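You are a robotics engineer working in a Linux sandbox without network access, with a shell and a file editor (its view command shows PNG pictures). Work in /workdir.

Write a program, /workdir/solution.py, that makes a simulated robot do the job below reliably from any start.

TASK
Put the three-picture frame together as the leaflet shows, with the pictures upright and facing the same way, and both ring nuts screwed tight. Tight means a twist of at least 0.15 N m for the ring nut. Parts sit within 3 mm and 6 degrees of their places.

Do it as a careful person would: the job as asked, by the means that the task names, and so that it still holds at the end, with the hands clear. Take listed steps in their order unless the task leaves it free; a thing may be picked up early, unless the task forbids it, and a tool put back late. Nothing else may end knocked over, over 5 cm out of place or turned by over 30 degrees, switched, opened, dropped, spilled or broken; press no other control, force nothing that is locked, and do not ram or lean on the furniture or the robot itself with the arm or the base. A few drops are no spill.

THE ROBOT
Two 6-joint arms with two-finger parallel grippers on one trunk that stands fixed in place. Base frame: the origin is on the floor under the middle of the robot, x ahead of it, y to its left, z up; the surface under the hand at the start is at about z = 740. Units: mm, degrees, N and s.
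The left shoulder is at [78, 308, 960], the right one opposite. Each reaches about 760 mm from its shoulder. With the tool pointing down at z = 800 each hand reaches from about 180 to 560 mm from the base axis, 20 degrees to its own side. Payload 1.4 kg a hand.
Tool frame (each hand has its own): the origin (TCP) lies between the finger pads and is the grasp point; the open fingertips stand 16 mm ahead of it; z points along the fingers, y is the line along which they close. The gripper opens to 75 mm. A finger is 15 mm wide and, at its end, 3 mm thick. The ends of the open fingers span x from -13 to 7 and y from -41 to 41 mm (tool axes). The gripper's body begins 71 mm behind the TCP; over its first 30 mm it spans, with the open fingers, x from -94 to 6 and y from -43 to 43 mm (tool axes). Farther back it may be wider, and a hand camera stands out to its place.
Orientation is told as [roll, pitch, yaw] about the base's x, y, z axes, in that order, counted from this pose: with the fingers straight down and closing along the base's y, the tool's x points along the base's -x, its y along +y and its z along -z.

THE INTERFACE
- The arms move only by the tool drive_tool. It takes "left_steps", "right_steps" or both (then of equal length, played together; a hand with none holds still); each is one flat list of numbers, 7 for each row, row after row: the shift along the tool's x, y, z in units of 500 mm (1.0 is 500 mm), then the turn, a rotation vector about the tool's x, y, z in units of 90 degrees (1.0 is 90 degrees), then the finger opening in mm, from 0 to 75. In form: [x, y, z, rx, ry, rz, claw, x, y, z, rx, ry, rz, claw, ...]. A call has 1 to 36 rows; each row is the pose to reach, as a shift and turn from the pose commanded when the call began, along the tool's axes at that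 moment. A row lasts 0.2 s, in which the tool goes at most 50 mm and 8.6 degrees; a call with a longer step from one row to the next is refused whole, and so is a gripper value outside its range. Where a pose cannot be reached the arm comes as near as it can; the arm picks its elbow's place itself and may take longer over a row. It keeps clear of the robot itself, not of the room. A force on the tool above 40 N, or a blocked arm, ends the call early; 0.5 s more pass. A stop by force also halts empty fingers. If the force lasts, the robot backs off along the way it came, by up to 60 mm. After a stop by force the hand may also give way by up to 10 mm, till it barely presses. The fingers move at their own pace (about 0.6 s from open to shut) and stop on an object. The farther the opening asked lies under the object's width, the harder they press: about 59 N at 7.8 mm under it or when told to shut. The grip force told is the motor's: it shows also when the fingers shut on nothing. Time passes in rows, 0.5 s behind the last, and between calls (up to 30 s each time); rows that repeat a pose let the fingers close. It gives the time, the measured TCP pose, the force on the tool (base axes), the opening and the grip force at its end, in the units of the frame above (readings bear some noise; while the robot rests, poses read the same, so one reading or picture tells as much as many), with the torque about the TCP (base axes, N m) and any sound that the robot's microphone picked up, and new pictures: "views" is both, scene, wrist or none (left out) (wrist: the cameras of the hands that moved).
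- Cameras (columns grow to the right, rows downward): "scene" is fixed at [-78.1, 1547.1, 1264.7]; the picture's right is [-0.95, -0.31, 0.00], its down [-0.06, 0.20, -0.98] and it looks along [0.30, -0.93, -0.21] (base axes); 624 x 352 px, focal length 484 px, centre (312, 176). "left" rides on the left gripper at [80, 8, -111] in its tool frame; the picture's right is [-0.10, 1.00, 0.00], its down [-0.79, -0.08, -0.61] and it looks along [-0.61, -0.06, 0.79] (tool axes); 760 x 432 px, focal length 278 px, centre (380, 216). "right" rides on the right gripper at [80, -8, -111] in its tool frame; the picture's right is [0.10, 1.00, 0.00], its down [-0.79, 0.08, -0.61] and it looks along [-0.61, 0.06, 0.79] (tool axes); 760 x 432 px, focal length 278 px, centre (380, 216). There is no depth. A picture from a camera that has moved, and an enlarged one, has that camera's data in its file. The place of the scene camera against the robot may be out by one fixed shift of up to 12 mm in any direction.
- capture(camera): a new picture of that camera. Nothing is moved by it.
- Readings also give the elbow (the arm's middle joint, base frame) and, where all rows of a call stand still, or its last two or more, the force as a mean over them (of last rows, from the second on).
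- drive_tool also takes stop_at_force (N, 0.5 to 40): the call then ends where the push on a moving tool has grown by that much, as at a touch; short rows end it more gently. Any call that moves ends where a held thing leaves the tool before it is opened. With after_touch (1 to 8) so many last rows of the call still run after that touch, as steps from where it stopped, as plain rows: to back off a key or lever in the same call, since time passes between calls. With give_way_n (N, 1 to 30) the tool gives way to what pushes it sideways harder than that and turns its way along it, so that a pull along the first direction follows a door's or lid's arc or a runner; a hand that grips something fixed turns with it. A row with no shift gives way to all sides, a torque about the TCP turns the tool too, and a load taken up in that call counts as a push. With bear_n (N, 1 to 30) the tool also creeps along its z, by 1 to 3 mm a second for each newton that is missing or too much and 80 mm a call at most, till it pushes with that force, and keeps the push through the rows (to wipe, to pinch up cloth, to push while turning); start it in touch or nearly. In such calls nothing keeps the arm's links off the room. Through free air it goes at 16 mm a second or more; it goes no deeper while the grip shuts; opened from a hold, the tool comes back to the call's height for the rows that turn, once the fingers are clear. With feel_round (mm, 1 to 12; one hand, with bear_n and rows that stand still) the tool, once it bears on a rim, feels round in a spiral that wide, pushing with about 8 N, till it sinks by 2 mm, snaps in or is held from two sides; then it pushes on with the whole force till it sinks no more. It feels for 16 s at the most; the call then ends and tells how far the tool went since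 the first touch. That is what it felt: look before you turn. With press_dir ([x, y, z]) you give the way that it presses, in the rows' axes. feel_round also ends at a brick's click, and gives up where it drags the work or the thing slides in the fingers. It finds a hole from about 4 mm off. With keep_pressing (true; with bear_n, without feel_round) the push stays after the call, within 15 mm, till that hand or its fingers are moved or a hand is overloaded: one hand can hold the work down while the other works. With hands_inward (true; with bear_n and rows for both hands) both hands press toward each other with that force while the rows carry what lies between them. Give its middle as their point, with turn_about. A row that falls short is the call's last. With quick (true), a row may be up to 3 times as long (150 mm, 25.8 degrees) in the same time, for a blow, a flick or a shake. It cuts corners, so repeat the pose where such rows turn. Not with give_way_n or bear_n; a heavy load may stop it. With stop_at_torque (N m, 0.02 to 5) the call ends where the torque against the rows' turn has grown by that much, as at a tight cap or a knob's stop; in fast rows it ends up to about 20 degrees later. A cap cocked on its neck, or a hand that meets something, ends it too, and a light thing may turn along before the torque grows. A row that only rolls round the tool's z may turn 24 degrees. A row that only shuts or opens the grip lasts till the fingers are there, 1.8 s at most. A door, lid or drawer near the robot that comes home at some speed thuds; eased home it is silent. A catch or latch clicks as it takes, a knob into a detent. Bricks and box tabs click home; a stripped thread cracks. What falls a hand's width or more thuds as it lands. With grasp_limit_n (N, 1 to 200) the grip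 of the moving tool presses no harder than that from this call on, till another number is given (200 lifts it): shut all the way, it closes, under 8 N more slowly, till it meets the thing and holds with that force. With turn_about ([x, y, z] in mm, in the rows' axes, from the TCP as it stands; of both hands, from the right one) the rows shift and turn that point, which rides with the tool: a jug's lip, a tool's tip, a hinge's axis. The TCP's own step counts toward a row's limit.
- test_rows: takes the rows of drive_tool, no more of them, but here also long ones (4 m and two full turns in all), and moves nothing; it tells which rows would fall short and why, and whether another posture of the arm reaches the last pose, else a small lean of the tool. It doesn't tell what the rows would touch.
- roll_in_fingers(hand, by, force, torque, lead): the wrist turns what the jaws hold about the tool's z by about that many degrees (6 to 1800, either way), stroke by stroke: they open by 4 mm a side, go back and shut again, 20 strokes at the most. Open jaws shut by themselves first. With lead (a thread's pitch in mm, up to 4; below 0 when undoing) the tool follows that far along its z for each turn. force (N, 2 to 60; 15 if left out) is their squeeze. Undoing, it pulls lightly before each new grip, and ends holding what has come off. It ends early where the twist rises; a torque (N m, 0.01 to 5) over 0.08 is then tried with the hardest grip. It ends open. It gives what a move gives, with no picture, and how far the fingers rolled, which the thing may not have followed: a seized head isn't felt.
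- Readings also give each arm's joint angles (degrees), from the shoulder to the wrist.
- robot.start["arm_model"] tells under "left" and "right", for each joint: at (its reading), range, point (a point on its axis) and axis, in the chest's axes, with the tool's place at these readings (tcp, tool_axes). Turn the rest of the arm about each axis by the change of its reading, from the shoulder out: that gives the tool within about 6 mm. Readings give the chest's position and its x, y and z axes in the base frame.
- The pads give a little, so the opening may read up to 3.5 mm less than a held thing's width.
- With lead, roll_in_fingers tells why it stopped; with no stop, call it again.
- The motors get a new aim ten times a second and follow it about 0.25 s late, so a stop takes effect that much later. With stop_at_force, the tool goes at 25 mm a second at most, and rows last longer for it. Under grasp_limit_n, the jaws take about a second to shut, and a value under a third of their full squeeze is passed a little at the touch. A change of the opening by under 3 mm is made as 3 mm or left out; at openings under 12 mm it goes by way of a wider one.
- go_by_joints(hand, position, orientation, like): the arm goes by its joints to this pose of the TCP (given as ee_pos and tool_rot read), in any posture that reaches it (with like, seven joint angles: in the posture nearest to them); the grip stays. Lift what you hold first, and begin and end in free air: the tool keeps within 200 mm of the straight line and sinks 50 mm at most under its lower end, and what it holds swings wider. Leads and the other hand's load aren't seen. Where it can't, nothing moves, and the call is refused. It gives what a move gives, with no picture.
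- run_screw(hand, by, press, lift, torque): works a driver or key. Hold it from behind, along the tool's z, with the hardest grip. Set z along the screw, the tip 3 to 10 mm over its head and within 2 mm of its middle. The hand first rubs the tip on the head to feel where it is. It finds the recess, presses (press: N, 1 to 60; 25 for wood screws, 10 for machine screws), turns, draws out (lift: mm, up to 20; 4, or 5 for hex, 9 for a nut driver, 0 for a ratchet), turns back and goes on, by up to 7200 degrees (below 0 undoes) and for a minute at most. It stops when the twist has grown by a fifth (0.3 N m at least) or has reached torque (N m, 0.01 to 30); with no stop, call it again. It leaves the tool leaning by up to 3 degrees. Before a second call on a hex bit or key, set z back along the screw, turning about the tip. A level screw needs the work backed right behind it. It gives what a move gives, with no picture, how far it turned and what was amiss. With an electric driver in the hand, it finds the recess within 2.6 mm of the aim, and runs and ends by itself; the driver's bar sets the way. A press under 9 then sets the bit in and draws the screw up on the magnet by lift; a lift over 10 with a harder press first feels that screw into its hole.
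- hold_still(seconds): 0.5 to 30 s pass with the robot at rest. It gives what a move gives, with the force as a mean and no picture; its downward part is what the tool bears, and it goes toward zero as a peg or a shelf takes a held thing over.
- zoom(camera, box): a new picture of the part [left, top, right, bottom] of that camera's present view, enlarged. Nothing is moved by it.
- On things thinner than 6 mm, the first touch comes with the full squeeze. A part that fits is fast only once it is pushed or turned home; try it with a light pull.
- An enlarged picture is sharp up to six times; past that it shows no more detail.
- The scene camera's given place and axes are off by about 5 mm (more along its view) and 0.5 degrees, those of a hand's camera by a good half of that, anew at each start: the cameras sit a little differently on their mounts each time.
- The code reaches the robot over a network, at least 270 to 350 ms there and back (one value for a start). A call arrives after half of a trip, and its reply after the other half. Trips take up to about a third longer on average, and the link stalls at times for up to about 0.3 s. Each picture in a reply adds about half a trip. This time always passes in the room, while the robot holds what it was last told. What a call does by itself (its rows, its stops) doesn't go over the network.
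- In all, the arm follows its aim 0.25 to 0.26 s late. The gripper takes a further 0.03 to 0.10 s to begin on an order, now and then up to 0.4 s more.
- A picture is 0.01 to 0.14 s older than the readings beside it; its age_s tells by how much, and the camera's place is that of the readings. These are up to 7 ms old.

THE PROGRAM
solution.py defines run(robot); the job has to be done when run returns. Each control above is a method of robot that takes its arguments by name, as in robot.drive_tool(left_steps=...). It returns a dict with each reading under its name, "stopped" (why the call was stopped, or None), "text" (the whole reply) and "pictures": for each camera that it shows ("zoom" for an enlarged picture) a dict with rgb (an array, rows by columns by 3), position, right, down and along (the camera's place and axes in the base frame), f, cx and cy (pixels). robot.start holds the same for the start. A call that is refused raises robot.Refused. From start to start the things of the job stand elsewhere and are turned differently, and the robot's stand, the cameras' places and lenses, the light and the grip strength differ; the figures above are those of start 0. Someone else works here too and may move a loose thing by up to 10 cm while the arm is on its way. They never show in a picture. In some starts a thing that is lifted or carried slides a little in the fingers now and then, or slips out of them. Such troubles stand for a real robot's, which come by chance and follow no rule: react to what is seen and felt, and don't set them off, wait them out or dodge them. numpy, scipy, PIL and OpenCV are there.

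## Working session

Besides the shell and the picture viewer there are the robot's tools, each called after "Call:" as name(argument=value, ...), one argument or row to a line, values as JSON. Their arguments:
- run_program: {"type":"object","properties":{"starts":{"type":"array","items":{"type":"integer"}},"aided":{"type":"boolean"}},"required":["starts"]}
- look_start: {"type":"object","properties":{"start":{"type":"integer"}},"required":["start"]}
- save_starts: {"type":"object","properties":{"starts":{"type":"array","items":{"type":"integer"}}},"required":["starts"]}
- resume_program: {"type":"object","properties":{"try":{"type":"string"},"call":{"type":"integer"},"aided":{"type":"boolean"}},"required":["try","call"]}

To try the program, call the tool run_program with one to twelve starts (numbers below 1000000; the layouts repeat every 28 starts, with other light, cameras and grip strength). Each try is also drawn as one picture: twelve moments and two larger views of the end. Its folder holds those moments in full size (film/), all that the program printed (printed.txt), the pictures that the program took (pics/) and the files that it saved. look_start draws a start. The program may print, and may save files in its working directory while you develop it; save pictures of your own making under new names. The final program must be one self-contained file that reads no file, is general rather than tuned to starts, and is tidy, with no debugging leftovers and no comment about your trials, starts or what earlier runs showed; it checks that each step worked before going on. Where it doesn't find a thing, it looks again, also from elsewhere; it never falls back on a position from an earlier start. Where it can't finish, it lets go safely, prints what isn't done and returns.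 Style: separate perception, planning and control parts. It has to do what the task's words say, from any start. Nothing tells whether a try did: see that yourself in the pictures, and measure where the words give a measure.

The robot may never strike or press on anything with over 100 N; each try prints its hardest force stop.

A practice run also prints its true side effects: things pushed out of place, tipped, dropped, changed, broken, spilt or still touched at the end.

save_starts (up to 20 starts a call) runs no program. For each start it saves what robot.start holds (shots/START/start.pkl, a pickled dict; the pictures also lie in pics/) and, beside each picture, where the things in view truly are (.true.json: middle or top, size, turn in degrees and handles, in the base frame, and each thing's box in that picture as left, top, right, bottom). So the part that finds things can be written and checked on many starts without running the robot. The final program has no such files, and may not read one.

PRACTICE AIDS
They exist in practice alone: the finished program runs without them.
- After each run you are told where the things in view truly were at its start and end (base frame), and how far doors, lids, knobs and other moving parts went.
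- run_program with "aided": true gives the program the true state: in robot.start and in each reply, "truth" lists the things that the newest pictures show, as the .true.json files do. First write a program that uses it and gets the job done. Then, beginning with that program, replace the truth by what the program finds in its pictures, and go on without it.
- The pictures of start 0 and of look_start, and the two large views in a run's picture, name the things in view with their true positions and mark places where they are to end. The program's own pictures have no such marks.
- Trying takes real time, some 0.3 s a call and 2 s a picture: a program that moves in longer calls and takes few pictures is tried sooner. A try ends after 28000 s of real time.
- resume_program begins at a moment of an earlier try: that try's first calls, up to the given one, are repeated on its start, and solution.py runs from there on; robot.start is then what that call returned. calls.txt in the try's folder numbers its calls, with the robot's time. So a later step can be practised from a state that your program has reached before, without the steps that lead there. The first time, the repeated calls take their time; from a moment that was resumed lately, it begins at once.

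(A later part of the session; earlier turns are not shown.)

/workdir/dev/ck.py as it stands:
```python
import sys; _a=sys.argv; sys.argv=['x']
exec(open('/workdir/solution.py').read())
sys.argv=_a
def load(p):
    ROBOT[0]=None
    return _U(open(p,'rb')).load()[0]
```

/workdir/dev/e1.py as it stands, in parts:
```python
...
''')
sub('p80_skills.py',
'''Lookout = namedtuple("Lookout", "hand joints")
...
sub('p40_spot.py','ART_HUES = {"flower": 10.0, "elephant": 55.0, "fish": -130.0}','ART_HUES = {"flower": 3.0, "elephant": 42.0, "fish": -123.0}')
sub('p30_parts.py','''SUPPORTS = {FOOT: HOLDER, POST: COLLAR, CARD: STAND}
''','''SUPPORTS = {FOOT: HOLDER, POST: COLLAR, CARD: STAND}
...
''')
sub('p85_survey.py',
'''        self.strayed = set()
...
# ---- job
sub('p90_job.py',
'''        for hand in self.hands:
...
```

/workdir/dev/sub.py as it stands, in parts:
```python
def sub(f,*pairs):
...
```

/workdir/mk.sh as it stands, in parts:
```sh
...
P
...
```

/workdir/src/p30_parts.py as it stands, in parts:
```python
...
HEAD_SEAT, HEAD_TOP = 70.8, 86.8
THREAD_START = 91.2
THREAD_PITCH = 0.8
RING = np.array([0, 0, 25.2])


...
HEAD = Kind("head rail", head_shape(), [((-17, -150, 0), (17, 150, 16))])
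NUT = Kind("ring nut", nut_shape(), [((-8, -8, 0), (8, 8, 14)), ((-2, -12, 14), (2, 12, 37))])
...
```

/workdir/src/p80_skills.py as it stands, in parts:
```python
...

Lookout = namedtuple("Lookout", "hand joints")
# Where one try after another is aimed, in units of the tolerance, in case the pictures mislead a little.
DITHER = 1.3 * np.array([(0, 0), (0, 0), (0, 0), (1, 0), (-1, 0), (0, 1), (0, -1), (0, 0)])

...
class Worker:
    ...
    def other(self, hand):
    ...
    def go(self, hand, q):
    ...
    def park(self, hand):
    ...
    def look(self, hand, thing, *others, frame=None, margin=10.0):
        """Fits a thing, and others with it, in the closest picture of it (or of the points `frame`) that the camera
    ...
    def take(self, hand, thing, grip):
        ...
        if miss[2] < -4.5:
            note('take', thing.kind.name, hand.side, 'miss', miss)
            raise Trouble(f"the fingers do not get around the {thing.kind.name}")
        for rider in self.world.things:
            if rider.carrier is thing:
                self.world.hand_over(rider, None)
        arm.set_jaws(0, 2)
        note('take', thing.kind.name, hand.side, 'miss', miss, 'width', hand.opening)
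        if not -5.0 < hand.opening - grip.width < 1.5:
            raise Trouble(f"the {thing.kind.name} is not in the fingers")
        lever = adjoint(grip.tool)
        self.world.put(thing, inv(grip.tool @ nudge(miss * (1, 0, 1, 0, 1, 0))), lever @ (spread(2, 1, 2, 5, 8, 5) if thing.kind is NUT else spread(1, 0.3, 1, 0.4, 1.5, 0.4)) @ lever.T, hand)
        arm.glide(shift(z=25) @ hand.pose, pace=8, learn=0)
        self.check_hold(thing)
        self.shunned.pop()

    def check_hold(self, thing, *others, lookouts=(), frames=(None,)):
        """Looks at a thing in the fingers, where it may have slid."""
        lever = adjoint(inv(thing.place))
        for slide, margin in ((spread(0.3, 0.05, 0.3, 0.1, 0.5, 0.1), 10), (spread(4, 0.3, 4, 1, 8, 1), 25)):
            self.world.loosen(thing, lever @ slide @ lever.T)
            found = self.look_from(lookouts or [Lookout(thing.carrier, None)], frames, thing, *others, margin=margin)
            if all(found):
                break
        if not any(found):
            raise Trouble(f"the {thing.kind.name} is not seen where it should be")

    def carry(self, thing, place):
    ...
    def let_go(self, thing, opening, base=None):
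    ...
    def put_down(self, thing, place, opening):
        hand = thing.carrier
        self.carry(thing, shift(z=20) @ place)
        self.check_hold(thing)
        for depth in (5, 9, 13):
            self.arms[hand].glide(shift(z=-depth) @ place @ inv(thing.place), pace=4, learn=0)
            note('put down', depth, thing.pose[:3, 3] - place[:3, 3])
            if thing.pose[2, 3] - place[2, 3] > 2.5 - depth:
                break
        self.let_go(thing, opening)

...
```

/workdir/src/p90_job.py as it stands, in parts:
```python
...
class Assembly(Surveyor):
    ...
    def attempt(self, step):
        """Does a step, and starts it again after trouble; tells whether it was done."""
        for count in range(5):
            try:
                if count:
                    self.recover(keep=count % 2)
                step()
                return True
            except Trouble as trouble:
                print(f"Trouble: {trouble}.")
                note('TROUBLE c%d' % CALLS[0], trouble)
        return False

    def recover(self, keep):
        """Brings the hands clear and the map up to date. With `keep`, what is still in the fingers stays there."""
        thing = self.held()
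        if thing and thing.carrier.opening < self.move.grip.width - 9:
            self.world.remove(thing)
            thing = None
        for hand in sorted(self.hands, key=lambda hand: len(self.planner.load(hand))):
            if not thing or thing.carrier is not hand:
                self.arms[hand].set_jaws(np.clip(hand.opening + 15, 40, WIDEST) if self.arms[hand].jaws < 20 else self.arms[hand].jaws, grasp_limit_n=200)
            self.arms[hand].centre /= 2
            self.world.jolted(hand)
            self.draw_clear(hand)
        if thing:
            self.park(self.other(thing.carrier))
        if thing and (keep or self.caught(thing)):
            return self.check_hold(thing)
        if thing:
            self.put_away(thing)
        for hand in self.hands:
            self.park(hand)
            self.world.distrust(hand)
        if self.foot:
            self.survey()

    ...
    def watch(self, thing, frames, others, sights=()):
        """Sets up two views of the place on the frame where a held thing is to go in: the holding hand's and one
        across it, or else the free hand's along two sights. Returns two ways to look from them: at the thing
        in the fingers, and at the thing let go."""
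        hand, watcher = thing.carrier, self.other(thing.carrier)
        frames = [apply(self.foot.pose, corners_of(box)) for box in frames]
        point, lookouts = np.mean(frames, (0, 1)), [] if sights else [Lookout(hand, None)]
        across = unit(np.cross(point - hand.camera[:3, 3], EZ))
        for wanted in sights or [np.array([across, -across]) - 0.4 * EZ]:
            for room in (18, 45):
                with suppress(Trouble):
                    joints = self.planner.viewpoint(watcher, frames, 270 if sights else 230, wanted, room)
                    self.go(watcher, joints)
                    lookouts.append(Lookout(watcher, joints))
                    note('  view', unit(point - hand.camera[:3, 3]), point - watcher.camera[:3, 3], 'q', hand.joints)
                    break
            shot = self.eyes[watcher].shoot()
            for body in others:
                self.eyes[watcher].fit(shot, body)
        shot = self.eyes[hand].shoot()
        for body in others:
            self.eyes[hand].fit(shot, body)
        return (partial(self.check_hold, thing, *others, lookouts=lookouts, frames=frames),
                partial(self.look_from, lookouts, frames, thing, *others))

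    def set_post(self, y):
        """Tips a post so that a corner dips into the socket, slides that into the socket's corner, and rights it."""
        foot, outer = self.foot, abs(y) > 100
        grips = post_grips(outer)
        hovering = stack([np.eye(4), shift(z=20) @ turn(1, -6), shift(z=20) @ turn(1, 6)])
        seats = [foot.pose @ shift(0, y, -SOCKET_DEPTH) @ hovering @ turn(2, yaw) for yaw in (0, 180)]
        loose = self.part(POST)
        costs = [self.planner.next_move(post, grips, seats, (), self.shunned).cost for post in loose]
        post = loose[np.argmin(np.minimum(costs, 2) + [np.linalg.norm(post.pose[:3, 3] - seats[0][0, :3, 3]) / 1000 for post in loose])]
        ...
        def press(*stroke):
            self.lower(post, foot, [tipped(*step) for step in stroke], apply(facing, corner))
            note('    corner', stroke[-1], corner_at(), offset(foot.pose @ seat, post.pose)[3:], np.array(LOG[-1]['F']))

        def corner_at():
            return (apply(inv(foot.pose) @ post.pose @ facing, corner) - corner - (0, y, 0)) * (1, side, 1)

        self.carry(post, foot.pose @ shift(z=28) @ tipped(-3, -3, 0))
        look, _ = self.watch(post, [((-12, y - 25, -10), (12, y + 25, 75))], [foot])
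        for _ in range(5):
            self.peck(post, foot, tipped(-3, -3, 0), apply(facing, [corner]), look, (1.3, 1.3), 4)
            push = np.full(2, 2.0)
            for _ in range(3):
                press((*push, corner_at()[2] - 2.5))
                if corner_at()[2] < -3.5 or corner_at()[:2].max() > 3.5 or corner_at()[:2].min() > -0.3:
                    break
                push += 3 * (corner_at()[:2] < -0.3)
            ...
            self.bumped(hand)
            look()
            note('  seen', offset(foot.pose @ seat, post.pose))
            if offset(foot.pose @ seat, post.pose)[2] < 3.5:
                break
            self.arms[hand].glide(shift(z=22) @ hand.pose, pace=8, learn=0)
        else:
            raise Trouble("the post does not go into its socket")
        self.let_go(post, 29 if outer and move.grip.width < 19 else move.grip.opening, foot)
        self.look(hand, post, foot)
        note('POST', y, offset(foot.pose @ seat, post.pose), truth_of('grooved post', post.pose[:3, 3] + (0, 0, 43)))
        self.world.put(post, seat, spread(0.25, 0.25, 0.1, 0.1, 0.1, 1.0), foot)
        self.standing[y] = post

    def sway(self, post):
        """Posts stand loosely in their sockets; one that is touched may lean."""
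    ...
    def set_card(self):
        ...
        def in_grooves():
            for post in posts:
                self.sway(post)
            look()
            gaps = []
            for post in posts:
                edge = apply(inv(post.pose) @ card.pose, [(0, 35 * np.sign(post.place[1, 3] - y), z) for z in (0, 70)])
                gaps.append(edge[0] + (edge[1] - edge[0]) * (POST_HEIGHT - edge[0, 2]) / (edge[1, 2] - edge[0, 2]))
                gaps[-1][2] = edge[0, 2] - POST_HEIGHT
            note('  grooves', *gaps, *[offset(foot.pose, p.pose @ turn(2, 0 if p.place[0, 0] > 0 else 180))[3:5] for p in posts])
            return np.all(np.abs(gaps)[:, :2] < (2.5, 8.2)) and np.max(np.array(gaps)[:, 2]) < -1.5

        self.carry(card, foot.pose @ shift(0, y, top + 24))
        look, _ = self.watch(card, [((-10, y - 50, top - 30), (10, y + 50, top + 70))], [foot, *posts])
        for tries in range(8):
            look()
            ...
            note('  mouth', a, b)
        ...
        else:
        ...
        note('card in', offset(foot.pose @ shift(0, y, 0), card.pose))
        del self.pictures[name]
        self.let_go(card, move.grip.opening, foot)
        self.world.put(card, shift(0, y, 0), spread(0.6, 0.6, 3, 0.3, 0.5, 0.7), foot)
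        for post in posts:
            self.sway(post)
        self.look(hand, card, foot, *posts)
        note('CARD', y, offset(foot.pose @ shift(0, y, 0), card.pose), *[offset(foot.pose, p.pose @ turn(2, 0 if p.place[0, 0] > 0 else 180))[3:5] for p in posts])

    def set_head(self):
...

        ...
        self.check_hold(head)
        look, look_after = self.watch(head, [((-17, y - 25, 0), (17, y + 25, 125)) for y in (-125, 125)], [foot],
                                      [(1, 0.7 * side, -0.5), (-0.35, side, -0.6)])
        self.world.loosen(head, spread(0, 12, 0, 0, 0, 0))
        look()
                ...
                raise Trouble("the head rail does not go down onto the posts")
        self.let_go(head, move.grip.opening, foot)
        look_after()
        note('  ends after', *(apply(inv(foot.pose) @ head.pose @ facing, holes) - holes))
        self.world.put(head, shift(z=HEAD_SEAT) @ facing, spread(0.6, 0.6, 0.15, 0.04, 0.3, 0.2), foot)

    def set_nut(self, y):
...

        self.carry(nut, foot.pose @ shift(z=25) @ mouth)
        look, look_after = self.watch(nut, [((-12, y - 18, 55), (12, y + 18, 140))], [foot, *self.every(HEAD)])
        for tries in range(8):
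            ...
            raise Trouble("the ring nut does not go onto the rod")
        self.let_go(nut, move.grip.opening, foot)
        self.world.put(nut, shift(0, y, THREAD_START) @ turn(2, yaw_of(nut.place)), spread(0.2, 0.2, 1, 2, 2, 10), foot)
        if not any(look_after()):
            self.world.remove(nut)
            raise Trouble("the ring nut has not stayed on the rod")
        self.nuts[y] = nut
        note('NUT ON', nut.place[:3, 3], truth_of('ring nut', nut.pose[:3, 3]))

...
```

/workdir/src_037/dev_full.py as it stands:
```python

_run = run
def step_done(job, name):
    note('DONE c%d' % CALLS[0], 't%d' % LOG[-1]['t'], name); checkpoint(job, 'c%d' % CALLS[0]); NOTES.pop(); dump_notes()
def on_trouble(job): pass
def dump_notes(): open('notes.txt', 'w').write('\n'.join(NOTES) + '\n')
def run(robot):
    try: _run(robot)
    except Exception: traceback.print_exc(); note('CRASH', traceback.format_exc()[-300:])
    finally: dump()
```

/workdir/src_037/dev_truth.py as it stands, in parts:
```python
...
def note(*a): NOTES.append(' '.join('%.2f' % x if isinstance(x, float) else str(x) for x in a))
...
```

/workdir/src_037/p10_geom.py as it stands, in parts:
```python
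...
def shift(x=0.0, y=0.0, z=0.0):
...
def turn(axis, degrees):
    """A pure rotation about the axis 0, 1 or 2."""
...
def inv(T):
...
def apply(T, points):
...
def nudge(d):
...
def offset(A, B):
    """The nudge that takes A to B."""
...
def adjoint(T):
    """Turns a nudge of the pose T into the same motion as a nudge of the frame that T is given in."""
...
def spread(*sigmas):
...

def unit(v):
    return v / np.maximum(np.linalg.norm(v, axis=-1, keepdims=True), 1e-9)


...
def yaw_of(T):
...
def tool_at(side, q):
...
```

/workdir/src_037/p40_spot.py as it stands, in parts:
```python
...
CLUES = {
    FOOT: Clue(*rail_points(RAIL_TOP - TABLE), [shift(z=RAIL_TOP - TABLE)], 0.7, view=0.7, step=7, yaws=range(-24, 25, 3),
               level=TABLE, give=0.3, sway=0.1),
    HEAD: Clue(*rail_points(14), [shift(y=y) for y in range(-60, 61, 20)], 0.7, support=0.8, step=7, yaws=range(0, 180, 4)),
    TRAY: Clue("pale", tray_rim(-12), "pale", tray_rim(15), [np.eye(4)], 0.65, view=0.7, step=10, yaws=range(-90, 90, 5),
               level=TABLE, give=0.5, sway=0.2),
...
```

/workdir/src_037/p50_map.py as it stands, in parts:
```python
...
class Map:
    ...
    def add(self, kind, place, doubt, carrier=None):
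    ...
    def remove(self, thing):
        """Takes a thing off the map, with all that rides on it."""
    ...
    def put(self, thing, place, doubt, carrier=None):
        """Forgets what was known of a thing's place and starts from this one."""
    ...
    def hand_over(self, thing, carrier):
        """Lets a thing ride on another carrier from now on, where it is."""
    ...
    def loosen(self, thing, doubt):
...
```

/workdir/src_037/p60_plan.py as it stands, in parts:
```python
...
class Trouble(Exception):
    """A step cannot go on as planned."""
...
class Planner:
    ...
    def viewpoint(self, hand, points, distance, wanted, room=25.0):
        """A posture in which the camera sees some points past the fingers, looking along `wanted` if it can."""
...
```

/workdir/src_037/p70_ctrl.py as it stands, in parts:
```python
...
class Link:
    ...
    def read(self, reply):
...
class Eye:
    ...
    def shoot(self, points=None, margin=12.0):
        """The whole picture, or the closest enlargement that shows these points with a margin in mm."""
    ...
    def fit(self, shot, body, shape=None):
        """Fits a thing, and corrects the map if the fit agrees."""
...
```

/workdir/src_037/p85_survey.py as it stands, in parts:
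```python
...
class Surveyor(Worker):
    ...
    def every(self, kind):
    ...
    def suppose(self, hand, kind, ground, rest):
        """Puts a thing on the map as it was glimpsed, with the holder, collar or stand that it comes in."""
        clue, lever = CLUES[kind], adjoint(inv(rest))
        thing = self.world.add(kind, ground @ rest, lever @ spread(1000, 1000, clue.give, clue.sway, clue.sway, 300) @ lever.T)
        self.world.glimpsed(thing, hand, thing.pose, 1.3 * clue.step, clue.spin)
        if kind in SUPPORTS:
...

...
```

```bash
cd /workdir && python3 - <<'E'
import sys; sys.path.insert(0,'dev')
from sub import *
sub('p80_skills.py',
"""        if not -5.0 < hand.opening - grip.width < 1.5:
""", """        if grip.width == RING_WIDTH and 2.5 < hand.opening < 5:     # the ring has rolled, and is held by its faces
            grip = grip._replace(tool=turn(2, 90) @ grip.tool, width=4.0)
        if not max(grip.width - 5, SHUT) < hand.opening < grip.width + 1.5:
""",
"""        lever = adjoint(grip.tool)
        self.world.put(thing, inv(grip.tool @ nudge(miss * (1, 0, 1, 0, 1, 0))), lever @ (spread(2, 1, 2, 5, 8, 5) if thing.kind is NUT else spread(1, 0.3, 1, 0.4, 1.5, 0.4)) @ lever.T, hand)
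""", """        doubt = spread(2, 1, 2, 5, 8, 5) if thing.kind is NUT else spread(1, 0.3, 1, 0.4, 1.5, 0.4)
        self.world.put(thing, inv(grip.tool @ nudge(miss * (1, 0, 1, 0, 1, 0))), recast(doubt, grip.tool), hand)
""",
"""        lever = adjoint(inv(thing.place))
        for slide, margin in""", """        if thing.carrier.opening < SHUT:
            raise Trouble(f"the {thing.kind.name} has slipped out of the fingers")
        for slide, margin in""",
"self.world.loosen(thing, lever @ slide @ lever.T)", "self.world.loosen(thing, recast(slide, inv(thing.place)))",
"""        self.carry(thing, shift(z=20) @ place)
        self.check_hold(thing)
""", """        self.carry(thing, shift(z=20) @ place)
        with suppress(Trouble):
            self.check_hold(thing)
""",
"Lookout = namedtuple(\"Lookout\", \"hand joints\")\n", "Lookout = namedtuple(\"Lookout\", \"hand joints\")\nSHUT = 1.5\n")
sub('p10_geom.py', "def unit(v):", '''def recast(doubt, T):
    """The covariance of nudges of the pose T, as that of nudges of the frame that T is given in."""
    return adjoint(T) @ doubt @ adjoint(T).T


def unit(v):''')
sub('p85_survey.py', """        clue, lever = CLUES[kind], adjoint(inv(rest))
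        thing = self.world.add(kind, ground @ rest, lever @ spread(1000, 1000, clue.give, clue.sway, clue.sway, 300) @ lever.T)
""", """        clue = CLUES[kind]
        thing = self.world.add(kind, ground @ rest, recast(spread(1000, 1000, clue.give, clue.sway, clue.sway, 300), inv(rest)))
""")
sub('p30_parts.py', "RING = np.array([0, 0, 25.2])\n", "RING, RING_WIDTH, BARREL_WIDTH = np.array([0, 0, 25.2]), 24.0, 16.0\n")
s=open('src/p61_grips.py').read()
s=s.replace('24.0','RING_WIDTH').replace('16.0','BARREL_WIDTH')
open('src/p61_grips.py','w').write(s)
sub('p90_job.py', "for count in range(5):", "for count in range(7):", "except Trouble as trouble:\n                print(f\"Trouble: {trouble}.\")\n                note(",
    "except (Trouble, ValueError) as trouble:\n                print(f\"Trouble: {trouble}.\")\n                note(",
    "thing.carrier.opening < self.move.grip.width - 9", "thing.carrier.opening < SHUT",
    '''    def set_post(self, y):''', '''    def release(self, thing, place, opening, *others):
        """Lets go of a part and checks, from elsewhere if need be, that it has settled at its place on the frame."""
        hand, middle = thing.carrier, apply(self.foot.pose @ place, thing.kind.middle)
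        self.let_go(thing, opening, self.foot)
        for wanted in (None, (1, 0.5, -0.7), (1, -0.5, -0.7), (1, 0, -0.3)):
            if wanted:
                self.park(self.other(hand))
                self.go(hand, self.planner.viewpoint(hand, middle, 240, wanted, 35))
                self.eyes[hand].fit(self.eyes[hand].shoot(), self.foot)
            self.world.put(thing, place, spread(0.8, 0.8, 2.5, 0.7, 0.7, 1), self.foot)
            if self.look(hand, thing, self.foot, *others) and np.linalg.norm(offset(place, thing.place)[:3]) < 3:
                return
        self.world.remove(thing)
        raise Trouble(f"the {thing.kind.name} has not settled in its place")

    def set_post(self, y):''',
"""        self.let_go(post, 29 if outer and move.grip.width < 19 else move.grip.opening, foot)
        self.look(hand, post, foot)
""", """        self.release(post, seat, 29 if outer and move.grip.width < 19 else move.grip.opening)
""",
"""        del self.pictures[name]
        self.let_go(card, move.grip.opening, foot)
        self.world.put(card, shift(0, y, 0), spread(0.6, 0.6, 3, 0.3, 0.5, 0.7), foot)
        for post in posts:
            self.sway(post)
        self.look(hand, card, foot, *posts)
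""", """        for post in posts:
            self.sway(post)
        self.release(card, shift(0, y, 0), move.grip.opening, *posts)
        del self.pictures[name]
""",
"""        look_after()
        note('  ends after', *(apply(inv(foot.pose) @ head.pose @ facing, holes) - holes))
""", """        if not any(look_after()) or head.place[2, 3] > HEAD_SEAT + 3:
            self.world.hand_over(head, None)
            raise Trouble("the head rail has not settled on the posts")
        note('  ends after', *(apply(inv(foot.pose) @ head.pose @ facing, holes) - holes))
""")
E
grep -B12 '  ends after' runs/03[4-9]_start*/notes.txt | grep 'head rail' | grep -c LOST; grep -B12 '  ends after' runs/03[4-9]_start*/notes.txt | grep -c 'head rail'
```

```text
8
90
```

```bash
cd /workdir && python3 - <<'E'
import sys; sys.path.insert(0,'dev')
from sub import *
sub('p90_job.py',
"def release(self, thing, place, opening, *others):", "def release(self, thing, place, opening, *others, doubt=spread(0.8, 0.8, 2.5, 0.7, 0.7, 1)):",
"self.world.put(thing, place, spread(0.8, 0.8, 2.5, 0.7, 0.7, 1), self.foot)", "self.world.put(thing, place, doubt, self.foot)",
"""        self.let_go(head, move.grip.opening, foot)
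        if not any(look_after()) or head.place[2, 3] > HEAD_SEAT + 3:
            self.world.hand_over(head, None)
            raise Trouble("the head rail has not settled on the posts")
""", """        self.release(head, shift(z=HEAD_SEAT) @ facing, move.grip.opening)
""",
"""        look, look_after = self.watch(head, [((-17, y - 25, 0), (17, y + 25, 125)) for y in (-125, 125)], [foot],
                                      [(1, 0.7 * side, -0.5), (-0.35, side, -0.6)])
""", """        look = self.watch(head, [((-17, y - 25, 0), (17, y + 25, 125)) for y in (-125, 125)], [foot],
                          [(1, 0.7 * side, -0.5), (-0.35, side, -0.6)])
""",
"look, look_after = self.watch(nut,", "look = self.watch(nut,",
"look, _ = self.watch(post,", "look = self.watch(post,",
"look, _ = self.watch(card,", "look = self.watch(card,",
"""        self.let_go(nut, move.grip.opening, foot)
        self.world.put(nut, shift(0, y, THREAD_START) @ turn(2, yaw_of(nut.place)), spread(0.2, 0.2, 1, 2, 2, 10), foot)
        if not any(look_after()):
            self.world.remove(nut)
            raise Trouble("the ring nut has not stayed on the rod")
""", """        perch = shift(0, y, THREAD_START) @ turn(2, yaw_of(inv(foot.pose) @ nut.pose))
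        self.release(nut, perch, move.grip.opening, *self.every(HEAD), doubt=spread(0.2, 0.2, 1, 2, 2, 10))
""",
"""along two sights. Returns two ways to look from them: at the thing
        in the fingers, and at the thing let go.\"\"\"""", """along two sights. Returns a function that looks from them.\"\"\"""",
"""        return (partial(self.check_hold, thing, *others, lookouts=lookouts, frames=frames),
                partial(self.look_from, lookouts, frames, thing, *others))
""", """        return partial(self.check_hold, thing, *others, lookouts=lookouts, frames=frames)
""")
E
./mk.sh src/dev_truth.py src/dev_full.py
```

```text
(no output)
```

Call:
run_program(
  starts=[56,58,60,62,63,67,69,73],
  aided=true,
)

```text
start 56: the program ran to its end; ended at 1608 s after 789 calls; force stops 0; side effects: none; picture: runs/038_start56/film.png
truly, at the start (base frame, mm): grooved post middle [358.0, 239.0, 788.0], turned -96.0 degrees; grooved post middle [349.0, 149.0, 788.0], turned -96.0 degrees; grooved post middle [427.0, 232.0, 788.0], turned -96.0 degrees; grooved post middle [418.0, 142.0, 788.0], turned -96.0 degrees; small flower picture middle [439.0, -479.0, 780.0], turned -92.0 degrees; small elephant picture middle [339.0, -477.0, 780.0], turned -92.0 degrees; small fish picture middle [539.0, -482.0, 780.0], turned -92.0 degrees; head rail middle [442.0, -381.0, 753.0], turned -2.0 degrees; ring nut middle [597.0, 177.0, 751.0], turned -161.0 degrees; ring nut middle [535.0, 88.0, 751.0], turned -138.0 degrees; foot rail middle [465.0, -130.0, 815.0], turned -90.0 degrees; frame holder middle [465.0, -130.0, 753.0], turned -90.0 degrees; frame post tray middle [452.0, 179.0, 748.0], turned -96.0 degrees; small picture tray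 middle [440.0, -443.0, 749.0], turned -92.0 degrees
truly, at the end (base frame, mm): grooved post middle [466.0, -8.0, 810.0], turned 90.0 degrees; grooved post middle [465.0, -170.0, 810.0], turned -90.0 degrees; grooved post middle [465.0, -89.0, 810.0], turned -89.0 degrees; grooved post middle [465.0, -251.0, 810.0], turned -90.0 degrees; small flower picture middle [465.0, -49.0, 812.0], turned -90.0 degrees; small elephant picture middle [465.0, -130.0, 812.0], turned -90.0 degrees; small fish picture middle [465.0, -211.0, 812.0], turned -90.0 degrees; head rail middle [465.0, -130.0, 856.0], turned 90.0 degrees; ring nut middle [465.0, 11.0, 882.0], turned 21.0 degrees; ring nut middle [464.0, -271.0, 882.0], turned 45.0 degrees; small picture tray middle [440.0, -443.0, 749.0], turned -92.0 degrees; frame post tray middle [452.0, 179.0, 748.0], turned -96.0 degrees; foot rail middle [465.0, -130.0, 815.0], turned -90.0 degrees; frame holder middle [465.0, -130.0, 753.0], turned -90.0 degrees
The frame is put together.

start 58: the program ran to its end; ended at 1698 s after 861 calls; force stops 0; side effects: none; picture: runs/038_start58/film.png
truly, at the start (base frame, mm): grooved post middle [302.0, 237.0, 788.0], turned -92.0 degrees; grooved post middle [298.0, 147.0, 788.0], turned -92.0 degrees; grooved post middle [372.0, 234.0, 788.0], turned -92.0 degrees; grooved post middle [368.0, 144.0, 788.0], turned -92.0 degrees; small flower picture middle [406.0, -494.0, 780.0], turned -84.0 degrees; small elephant picture middle [306.0, -504.0, 780.0], turned -84.0 degrees; small fish picture middle [505.0, -484.0, 780.0], turned -84.0 degrees; head rail middle [396.0, -397.0, 753.0], turned 6.0 degrees; ring nut middle [492.0, 162.0,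 751.0], turned -165.0 degrees; ring nut middle [527.0, 235.0, 751.0], turned 62.0 degrees; foot rail middle [415.0, -130.0, 815.0], turned -90.0 degrees; frame holder middle [415.0, -130.0, 753.0], turned -90.0 degrees; frame post tray middle [400.0, 183.0, 748.0], turned -92.0 degrees; small picture tray middle [402.0, -459.0, 749.0], turned -84.0 degrees
truly, at the end (base frame, mm): grooved post middle [415.0, -8.0, 810.0], turned -90.0 degrees; grooved post middle [415.0, -170.0, 810.0], turned -90.0 degrees; grooved post middle [415.0, -89.0, 810.0], turned 90.0 degrees; grooved post middle [415.0, -251.0, 810.0], turned 90.0 degrees; small flower picture middle [415.0, -48.0, 812.0], turned -90.0 degrees; small elephant picture middle [416.0, -129.0, 812.0], turned -90.0 degrees; small fish picture middle [415.0, -210.0, 812.0], turned -90.0 degrees; head rail middle [415.0, -129.0, 856.0], turned 90.0 degrees; ring nut middle [415.0, -270.0, 882.0], turned 46.0 degrees; ring nut middle [416.0, 12.0, 882.0], turned -62.0 degrees; small picture tray middle [402.0, -459.0, 749.0], turned -84.0 degrees; frame post tray middle [400.0, 183.0, 748.0], turned -92.0 degrees; foot rail middle [415.0, -129.0, 815.0], turned -90.0 degrees; frame holder middle [415.0, -130.0, 753.0], turned -90.0 degrees
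The frame is put together.

start 60: the program ran to its end; ended at 1720 s after 873 calls; force stops 0; side effects: none; picture: runs/038_start60/film.png
truly, at the start (base frame, mm): grooved post middle [377.0, 236.0, 788.0], turned -94.0 degrees; grooved post middle [371.0, 146.0, 788.0], turned -94.0 degrees; grooved post middle [447.0, 231.0, 788.0], turned -94.0 degrees; grooved post middle [441.0, 141.0, 788.0], turned -94.0 degrees; small flower picture middle [471.0, -499.0, 780.0], turned -94.0 degrees; small elephant picture middle [371.0, -492.0, 780.0], turned -94.0 degrees; small fish picture middle [571.0, -506.0, 780.0], turned -94.0 degrees; head rail middle [478.0, -401.0, 753.0], turned -4.0 degrees; ring nut middle [589.0, 130.0, 751.0], turned -65.0 degrees; ring nut middle [572.0, 195.0, 751.0], turned -30.0 degrees; small picture tray middle [473.0, -463.0, 749.0], turned -94.0 degrees; frame post tray middle [473.0, 179.0, 748.0], turned -94.0 degrees
truly, at the end (base frame, mm): grooved post middle [516.0, -8.0, 810.0], turned -91.0 degrees; grooved post middle [515.0, -251.0, 810.0], turned -90.0 degrees; grooved post middle [515.0, -89.0, 810.0], turned -90.0 degrees; grooved post middle [515.0, -170.0, 810.0], turned -90.0 degrees; small flower picture middle [515.0, -48.0, 812.0], turned -91.0 degrees; small elephant picture middle [515.0, -130.0, 812.0], turned -90.0 degrees; small fish picture middle [515.0, -211.0, 812.0], turned -90.0 degrees; head rail middle [515.0, -130.0, 856.0], turned 90.0 degrees; ring nut middle [516.0, 11.0, 882.0], turned 16.0 degrees; ring nut middle [515.0, -271.0, 882.0], turned -47.0 degrees; small picture tray middle [474.0, -463.0, 749.0], turned -94.0 degrees; frame post tray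 middle [473.0, 179.0, 748.0], turned -94.0 degrees
The frame is put together.

start 62: the program ran to its end; ended at 1775 s after 887 calls; force stops 0; side effects: none; picture: runs/038_start62/film.png
truly, at the start (base frame, mm): grooved post middle [370.0, 390.0, 788.0], turned -90.0 degrees; grooved post middle [370.0, 300.0, 788.0], turned -90.0 degrees; grooved post middle [440.0, 390.0, 788.0], turned -90.0 degrees; grooved post middle [440.0, 300.0, 788.0], turned -90.0 degrees; small flower picture middle [527.0, -349.0, 780.0], turned -90.0 degrees; small elephant picture middle [427.0, -349.0, 780.0], turned -90.0 degrees; small fish picture middle [627.0, -349.0, 780.0], turned -90.0 degrees; head rail middle [526.0, -251.0, 753.0], turned 0.0 degrees; ring nut middle [561.0, 300.0, 751.0], turned 177.0 degrees; ring nut middle [592.0, 348.0, 751.0], turned 8.0 degrees; small picture tray middle [526.0, -313.0, 749.0], turned -90.0 degrees; frame post tray middle [470.0, 340.0, 748.0], turned -90.0 degrees
truly, at the end (base frame, mm): grooved post middle [515.0, 60.0, 810.0], turned -90.0 degrees; grooved post middle [515.0, 141.0, 810.0], turned -90.0 degrees; grooved post middle [515.0, -21.0, 810.0], turned -90.0 degrees; grooved post middle [514.0, -102.0, 810.0], turned 90.0 degrees; small flower picture middle [515.0, 100.0, 812.0], turned -90.0 degrees; small elephant picture middle [515.0, 20.0, 812.0], turned -90.0 degrees; small fish picture middle [515.0, -61.0, 812.0], turned -91.0 degrees; head rail middle [515.0, 19.0, 856.0], turned 90.0 degrees; ring nut middle [515.0, -121.0, 882.0], turned 90.0 degrees; ring nut middle [515.0, 161.0, 882.0], turned -42.0 degrees; frame post tray middle [469.0, 340.0, 748.0],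 turned -90.0 degrees; small picture tray middle [526.0, -313.0, 749.0], turned -90.0 degrees
Trouble: the head rail is not where it was.
The frame is put together.

start 63: the program ran to its end; ended at 1406 s after 720 calls; force stops 0; side effects: none; picture: runs/038_start63/film.png
truly, at the start (base frame, mm): grooved post middle [400.0, 240.0, 788.0], turned -90.0 degrees; grooved post middle [400.0, 150.0, 788.0], turned -90.0 degrees; grooved post middle [470.0, 240.0, 788.0], turned -90.0 degrees; grooved post middle [470.0, 150.0, 788.0], turned -90.0 degrees; small flower picture middle [512.0, -500.0, 780.0], turned -90.0 degrees; small elephant picture middle [412.0, -500.0, 780.0], turned -90.0 degrees; small fish picture middle [612.0, -499.0, 780.0], turned -90.0 degrees; head rail middle [511.0, -402.0, 753.0], turned 0.0 degrees; ring nut middle [570.0, 240.0, 763.0], turned -90.0 degrees; ring nut middle [664.0, 75.0, 746.0], turned -66.0 degrees; small picture tray middle [512.0, -464.0, 749.0], turned -90.0 degrees; frame post tray middle [500.0, 190.0, 748.0], turned -90.0 degrees
truly, at the end (base frame, mm): grooved post middle [516.0, -8.0, 810.0], turned -90.0 degrees; grooved post middle [515.0, -170.0, 810.0], turned -91.0 degrees; grooved post middle [515.0, -89.0, 810.0], turned -90.0 degrees; grooved post middle [514.0, -251.0, 810.0], turned -90.0 degrees; small flower picture middle [515.0, -49.0, 812.0], turned -90.0 degrees; small elephant picture middle [515.0, -130.0, 812.0], turned -90.0 degrees; small fish picture middle [514.0, -211.0, 812.0], turned -90.0 degrees; head rail middle [515.0, -129.0, 856.0], turned 90.0 degrees; ring nut middle [515.0, -271.0, 883.0], turned -19.0 degrees; ring nut middle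 [664.0, 75.0, 746.0], turned -66.0 degrees; small picture tray middle [512.0, -464.0, 749.0], turned -90.0 degrees; frame post tray middle [500.0, 190.0, 748.0], turned -90.0 degrees
Trouble: no way was found to take the ring nut.
Trouble: no way was found to take the ring nut.
Trouble: no way was found to take the ring nut.
Trouble: no way was found to take the ring nut.
Trouble: no way was found to take the ring nut.
Trouble: no way was found to take the ring nut.
Trouble: no way was found to take the ring nut.
Not done: putting on the left ring nut; tightening the left ring nut; tightening the right ring nut.

start 67: the program ran to its end; ended at 1744 s after 884 calls; force stops 0; side effects: none; picture: runs/038_start67/film.png
truly, at the start (base frame, mm): grooved post middle [404.0, 319.0, 788.0], turned -89.0 degrees; grooved post middle [406.0, 229.0, 788.0], turned -89.0 degrees; grooved post middle [474.0, 321.0, 788.0], turned -89.0 degrees; grooved post middle [476.0, 231.0, 788.0], turned -89.0 degrees; small flower picture middle [480.0, -391.0, 780.0], turned -84.0 degrees; small elephant picture middle [380.0, -401.0, 780.0], turned -84.0 degrees; small fish picture middle [579.0, -382.0, 780.0], turned -84.0 degrees; head rail middle [470.0, -294.0, 753.0], turned 6.0 degrees; ring nut middle [653.0, 322.0, 752.0], turned 19.0 degrees; ring nut middle [576.0, 233.0, 763.0], turned -89.0 degrees; small picture tray middle [476.0, -356.0, 749.0], turned -84.0 degrees; frame post tray middle [505.0, 272.0, 748.0], turned -89.0 degrees
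truly, at the end (base frame, mm): grooved post middle [516.0, 91.0, 810.0], turned -90.0 degrees; grooved post middle [515.0, -151.0, 810.0], turned 89.0 degrees; grooved post middle [515.0, 11.0, 810.0], turned -91.0 degrees; grooved post middle [515.0, -70.0, 810.0], turned -90.0 degrees; small flower picture middle [523.0, 49.0, 812.0], turned -78.0 degrees; small elephant picture middle [515.0, -30.0, 812.0], turned -90.0 degrees; small fish picture middle [515.0, -111.0, 812.0], turned -90.0 degrees; head rail middle [515.0, -30.0, 856.0], turned 90.0 degrees; ring nut middle [515.0, 111.0, 882.0], turned 21.0 degrees; ring nut middle [515.0, -171.0, 882.0], turned 111.0 degrees; small picture tray middle [476.0, -356.0, 749.0], turned -84.0 degrees; frame post tray middle [505.0, 272.0, 748.0], turned -89.0 degrees
The frame is put together.

start 69: the program ran to its end; ended at 1650 s after 836 calls; force stops 0; side effects: none; picture: runs/038_start69/film.png
truly, at the start (base frame, mm): grooved post middle [349.0, 263.0, 788.0], turned -88.0 degrees; grooved post middle [352.0, 173.0, 788.0], turned -88.0 degrees; grooved post middle [419.0, 265.0, 788.0], turned -88.0 degrees; grooved post middle [422.0, 175.0, 788.0], turned -88.0 degrees; small flower picture middle [429.0, -426.0, 780.0], turned -90.0 degrees; small elephant picture middle [329.0, -426.0, 780.0], turned -90.0 degrees; small fish picture middle [529.0, -426.0, 780.0], turned -90.0 degrees; head rail middle [429.0, -328.0, 753.0], turned 0.0 degrees; ring nut middle [527.0, 153.0, 751.0], turned -43.0 degrees; ring nut middle [537.0, 216.0, 751.0], turned 41.0 degrees; foot rail middle [465.0, -80.0, 815.0], turned -90.0 degrees; frame holder middle [465.0, -80.0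, 753.0], turned -90.0 degrees; frame post tray middle [451.0, 216.0, 748.0], turned -88.0 degrees; small picture tray middle [429.0, -390.0, 749.0], turned -90.0 degrees
truly, at the end (base frame, mm): grooved post middle [465.0, 42.0, 810.0], turned -90.0 degrees; grooved post middle [465.0, -120.0, 810.0], turned 90.0 degrees; grooved post middle [465.0, -39.0, 810.0], turned -90.0 degrees; grooved post middle [465.0, -201.0, 810.0], turned 89.0 degrees; small flower picture middle [465.0, 1.0, 812.0], turned -90.0 degrees; small elephant picture middle [465.0, -80.0, 812.0], turned -90.0 degrees; small fish picture middle [465.0, -161.0, 812.0], turned -90.0 degrees; head rail middle [465.0, -79.0, 856.0], turned 90.0 degrees; ring nut middle [466.0, 61.0, 882.0], turned 37.0 degrees; ring nut middle [464.0, -221.0, 882.0], turned -39.0 degrees; small picture tray middle [429.0, -390.0, 749.0], turned -90.0 degrees; frame post tray middle [451.0, 216.0, 748.0], turned -88.0 degrees
The frame is put together.

start 73: the program ran to its end; ended at 1689 s after 867 calls; force stops 0; side effects: none; picture: runs/038_start73/film.png
truly, at the start (base frame, mm): grooved post middle [382.0, 387.0, 788.0], turned -88.0 degrees; grooved post middle [385.0, 297.0, 788.0], turned -88.0 degrees; grooved post middle [452.0, 389.0, 788.0], turned -88.0 degrees; grooved post middle [455.0, 299.0, 788.0], turned -88.0 degrees; small flower picture middle [453.0, -395.0, 780.0], turned -87.0 degrees; small elephant picture middle [353.0, -400.0, 780.0], turned -87.0 degrees; small fish picture middle [553.0, -390.0, 780.0], turned -87.0 degrees; head rail middle [448.0, -297.0, 753.0], turned 3.0 degrees; ring nut middle [586.0, 319.0, 751.0], turned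 -14.0 degrees; ring nut middle [572.0, 265.0, 751.0], turned 77.0 degrees; foot rail middle [465.0, -30.0, 815.0], turned -90.0 degrees; frame holder middle [465.0, -30.0, 753.0], turned -90.0 degrees; frame post tray middle [484.0, 340.0, 748.0], turned -88.0 degrees; small picture tray middle [451.0, -359.0, 749.0], turned -87.0 degrees
truly, at the end (base frame, mm): grooved post middle [466.0, 91.0, 810.0], turned 90.0 degrees; grooved post middle [466.0, 10.0, 810.0], turned -90.0 degrees; grooved post middle [465.0, -71.0, 810.0], turned -90.0 degrees; grooved post middle [464.0, -152.0, 810.0], turned 90.0 degrees; small flower picture middle [466.0, 51.0, 812.0], turned -90.0 degrees; small elephant picture middle [465.0, -31.0, 812.0], turned -90.0 degrees; small fish picture middle [464.0, -111.0, 812.0], turned -90.0 degrees; head rail middle [465.0, -30.0, 856.0], turned 90.0 degrees; ring nut middle [466.0, 111.0, 882.0], turned -59.0 degrees; ring nut middle [464.0, -171.0, 882.0], turned -26.0 degrees; small picture tray middle [451.0, -359.0, 749.0], turned -87.0 degrees; frame post tray middle [484.0, 340.0, 748.0], turned -88.0 degrees
The frame is put together.
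```

```bash
cd /workdir; W=150 ./nt 038_start67 | awk '/DONE.*post 4/,/DONE.*the head rail/' | grep -v '  aim\|level\|near' | cut -c1-135
```

```text
DONE c220 t394 post 4
move picture 0.76 right lean 35 70.00 [505.92 -28.02 809.03] True
take picture right miss [1.59 -0.19 -0.03 -0.13 0.41 -0.04] width 69.00
  view [0.77 0.06 -0.63] [-27.01 -230.13 -2.69] q [34.29 37.76 66.39 45.10 109.21 31.80]
  mouth [0.04 -40.44 76.01] [0.30 40.56 75.98]
  PECK c246 [-0.52 0.06 -0.91] [-0.65 0.05 -2.26]
  grooves [0.99 -5.58 -1.12] [-0.30 -5.74 -2.51] [-0.01 0.29] [-0.12 -0.12]
  mouth [0.30 -40.55 76.01] [0.05 40.81 75.99]
  PECK c261 [-0.52 -0.09 -1.25] [-0.69 -0.11 -2.58]
  grooves [0.71 -5.40 -1.38] [-0.18 -5.80 -2.75] [-0.04 0.27] [-0.06 -0.32]
  mouth [0.39 -40.55 76.01] [-0.07 40.89 76.01]
  PECK c270 [-0.90 -0.67 -3.44] [-0.81 -0.68 -4.81]
  grooves [0.30 -5.26 -3.23] [-0.12 -5.96 -4.57] [0.02 -0.02] [-0.01 -0.36]
  grooves [-0.59 -6.51 -16.14] [0.20 -5.22 -16.52] [0.04 0.23] [-0.33 0.30]
card in [0.97 0.58 34.58 -0.01 -0.61 0.23]
CARD 0.00 [0.64 -0.00 0.46 -0.05 -0.77 0.07] [0.15 0.58] [-0.21 0.59]
DONE c279 t485 picture 1
move picture 0.48 right lean 50 70.00 [507.34 53.81 808.96] True
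take picture right miss [0.27 1.17 -0.14 0.16 -0.02 -0.07] width 69.00
  view [0.87 0.04 -0.48] [51.84 -260.20 -109.21] q [44.78 42.45 64.66 32.80 122.64 35.35]
  mouth [0.36 40.45 76.02] [0.11 121.56 76.02]
  PECK c305 [-0.82 -0.82 -3.06] [-0.79 -0.83 -4.54]
  grooves [-0.40 5.19 -3.67] [-0.59 -6.14 -5.06] [0.30 -0.07] [0.13 -0.12]
  grooves [0.37 7.80 -14.22] [0.10 -5.32 -14.50] [0.32 1.00] [-0.99 1.08]
card in [9.24 5.80 56.86 1.16 -2.50 -0.02]
CARD 81.10 [0.07 -0.09 2.21 -2.90 0.07 2.37] [0.40 -0.30] [0.34 -0.10]
DONE c314 t545 picture 2
move picture 0.13 right lean 30 70.00 [508.51 -108.24 809.07] True
take picture right miss [2.22 -1.73 0.17 -0.39 0.20 0.27] width 69.00
  view [0.73 0.04 -0.69] [88.45 -271.13 -49.67] q [24.95 32.35 73.63 46.39 102.58 24.55]
  mouth [0.19 -121.55 76.02] [0.41 -40.46 75.97]
  PECK c372 [-0.50 -0.44 -6.41] [-0.36 -0.44 -7.23]
  grooves [-0.44 -5.41 -6.63] [-0.14 5.71 -7.44] [-0.12 -0.46] [-0.08 -0.12]
  grooves [-0.42 -5.83 -13.86] [-0.49 5.21 -13.45] [-0.23 0.26] [-0.14 0.34]
card in [-0.25 -0.35 31.16 0.13 0.24 -0.26]
CARD -81.10 [0.51 0.00 -0.04 -0.00 -0.75 -0.30] [-0.01 0.00] [-0.12 0.24]
DONE c381 t652 picture 3
move head rail 1.23 right lean 40 34.00 [508.36 -27.32 847.04] True
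take head rail right miss [-0.67 -0.54 0.15 -0.19 -0.02 -0.08] width 33.70
  view [-0.05 0.79 -0.61] [237.23 -115.96 -57.82] q [22.31 51.09 49.94 63.05 53.44 -58.98]
  view [-0.04 0.79 -0.61] [176.83 -259.18 -127.56] q [22.32 50.81 50.32 62.95 53.40 -59.03]
  PECK c416 [-1.35 -0.79 -9.17] [-1.02 -0.76 -4.60]
  ends [-0.40 -0.58 91.24] [-0.43 -0.61 87.12]
  ends [0.05 0.03 79.56] [0.40 -0.10 71.05]
  ends [0.69 0.46 71.08] [0.89 0.46 71.52]
  ends after [0.33 0.00 71.13] [0.04 -0.00 71.02]
DONE c440 t742 the head rail
```

```bash
cd /workdir && awk '/PECK c305/,/DONE c314/' runs/038_start67/notes.txt | cut -c1-150; python3 - <<'E'
import pickle,numpy as np
np.set_printoptions(precision=1,suppress=True,linewidth=200)
exec(open('dev/ck.py').read())
L=pickle.load(open('runs/038_start67/log.pkl','rb'))
for l in L:
    if 300<=l['call']<=314: print(l['call'],l['side'],l['cmd'][:3,3],tool_at(l['side'],l['q'])[:3,3],l['q'],l['F'],l['w'])
E
```

```text
  PECK c305 [-0.82 -0.82 -3.06] [-0.79 -0.83 -4.54]
  v288 r foot rail z1.5 sup 0.98 18  [-0.07 -0.08 0.03 -0.00 0.00 0.03] sd [0.60 0.40 0.40 0.20 0.20 0.20] 0.0s
  v289 r post z1.5 sup 0.88 27  [0.13 -0.38 0.63 0.03 0.07 -0.58] sd [0.60 0.40 0.40 2.50 2.50 1.00] 0.2s
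  v290 r post z1.5 sup 0.85 33  [0.86 0.31 0.49 0.19 -0.35 1.80] sd [0.60 0.40 0.30 2.50 2.50 1.00] 0.1s
  v291 r picture z1.5 sup 0.95 33  [0.16 0.09 -0.05 0.11 -0.10 -0.02] sd [0.70 0.20 0.30 0.20 0.70 0.30] 0.0s
  v292 l foot rail z2.6 sup 0.98 13  [0.03 0.47 0.15 0.02 -0.05 -0.05] sd [0.30 0.90 0.60 0.20 0.20 0.10] 0.0s
  v293 l post z2.6 sup 0.80 23  [0.17 -0.19 -0.24 -0.26 -1.10 0.62] sd [0.40 1.00 0.60 0.40 0.50 0.80] 0.0s
  v294 l post z2.6 sup 0.83 23  [0.23 -0.76 -0.51 -0.12 -0.59 -0.03] sd [0.40 1.00 0.60 0.40 0.50 0.70] 0.0s
  v295 l picture z2.6 sup 0.92 11  [0.08 -0.52 -0.30 0.03 -0.01 -0.02] sd [0.50 0.90 0.60 0.30 0.60 0.30] 0.0s
  grooves [-0.40 5.19 -3.67] [-0.59 -6.14 -5.06] [0.30 -0.07] [0.13 -0.12]
  v296 r foot rail z1.5 sup 0.97 20  [-0.05 -0.28 0.07 -0.05 -0.02 0.01] sd [0.70 0.50 0.50 0.20 0.20 0.20] 0.0s
  v297 r post z1.5 sup 0.86 34  [0.54 -0.27 0.63 0.19 0.68 -0.95] sd [0.70 0.40 0.50 2.50 2.50 1.00] 0.2s
  v298 r post z1.5 sup 0.85 35  [1.17 0.36 0.42 -0.96 0.67 1.38] sd [0.60 0.40 0.40 2.50 2.50 1.00] 0.1s
  v299 r picture z1.5 sup 0.97 29  [0.17 0.23 -0.05 0.37 -0.11 0.16] sd [0.70 0.20 0.30 0.20 0.80 0.30] 0.0s
  v300 l foot rail z2.6 sup 0.97 16  [-0.21 0.73 0.47 -0.04 0.04 -0.12] sd [0.30 0.90 0.60 0.20 0.20 0.10] 0.0s
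  v301 l post z2.6 sup 0.86 23  [0.33 -0.44 -0.37 -0.20 -0.43 1.04] sd [0.40 0.90 0.60 0.40 0.60 0.70] 0.2s
  v302 l post z2.6 sup 0.85 25  [0.34 -0.83 -0.46 0.12 -0.62 0.03] sd [0.40 0.90 0.60 0.40 0.50 0.70] 0.1s
  v303 l picture z2.6 sup 0.97 8  [0.09 -0.07 -0.02 -0.03 0.08 -0.13] sd [0.60 0.90 0.60 0.30 0.60 0.30] 0.0s
  grooves [0.37 7.80 -14.22] [0.10 -5.32 -14.50] [0.32 1.00] [-0.99 1.08]
card in [9.24 5.80 56.86 1.16 -2.50 -0.02]
  v304 r foot rail z2.5 sup 0.95 28  [-0.07 0.12 0.79 0.04 -0.12 0.05] sd [0.90 0.80 0.70 0.20 0.20 0.20] 0.2s
  v305 r post z2.5 sup 0.72 42  [-0.15 0.21 -0.12 0.42 0.04 -0.96] sd [0.80 0.40 0.60 2.50 2.50 1.00] 0.2s
  v306 r post z2.5 sup 0.97 36  [0.51 -0.26 -0.27 0.13 -0.15 0.75] sd [0.60 0.30 0.40 2.50 2.50 1.00] 0.2s
  v307 r picture z2.5 sup 0.89 23  [-0.02 -0.39 2.58 -3.43 -0.61 2.85] sd [1.00 0.80 2.50 0.70 0.70 1.00] 0.1s
CARD 81.10 [0.07 -0.09 2.21 -2.90 0.07 2.37] [0.40 -0.30] [0.34 -0.10]
DONE c314 t545 picture 2
300 right [512.46 53.37 922.01] [512.70 51.90 921.30] [44.71 43.99 66.39 30.60 122.64 35.10] [2.5, 2.4, 0.7] 69.0
301 right [516.18 52.27 925.43] [515.41 52.41 923.20] [44.57 44.05 66.16 30.14 122.70 35.10] [-2.6, -0.6, -0.3] 69.0
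302 right [514.26 50.26 915.89] [514.40 52.10 924.60] [44.61 43.76 66.31 30.29 122.63 35.01] [-0.4, -0.4, 0.0] 69.0
305 right [515.01 50.96 906.60] [514.69 50.19 911.90] [44.46 45.11 66.27 30.32 122.68 35.01] [-5.6, -5.3, 0.0] 69.0
308 right [515.03 53.37 907.77] [515.10 53.00 902.60] [44.63 44.86 69.51 25.92 122.68 35.06] [5.1, 4.9, 0.7] 69.0
311 right [514.67 50.54 867.53] [520.40 55.30 897.20] [44.58 44.79 72.26 20.68 123.20 34.70] [-0.1, 2.0, 7.7] 69.0
312 right [514.67 50.54 867.53] [517.80 53.00 878.50] [44.59 46.59 72.38 20.88 123.17 34.70] [1.4, 0.7, 1.4] 75.1
313 right [484.96 53.40 911.86] [487.90 55.79 906.50] [47.31 40.23 76.88 23.61 124.89 37.22] [4.3, 3.6, -0.9] 75.1
```

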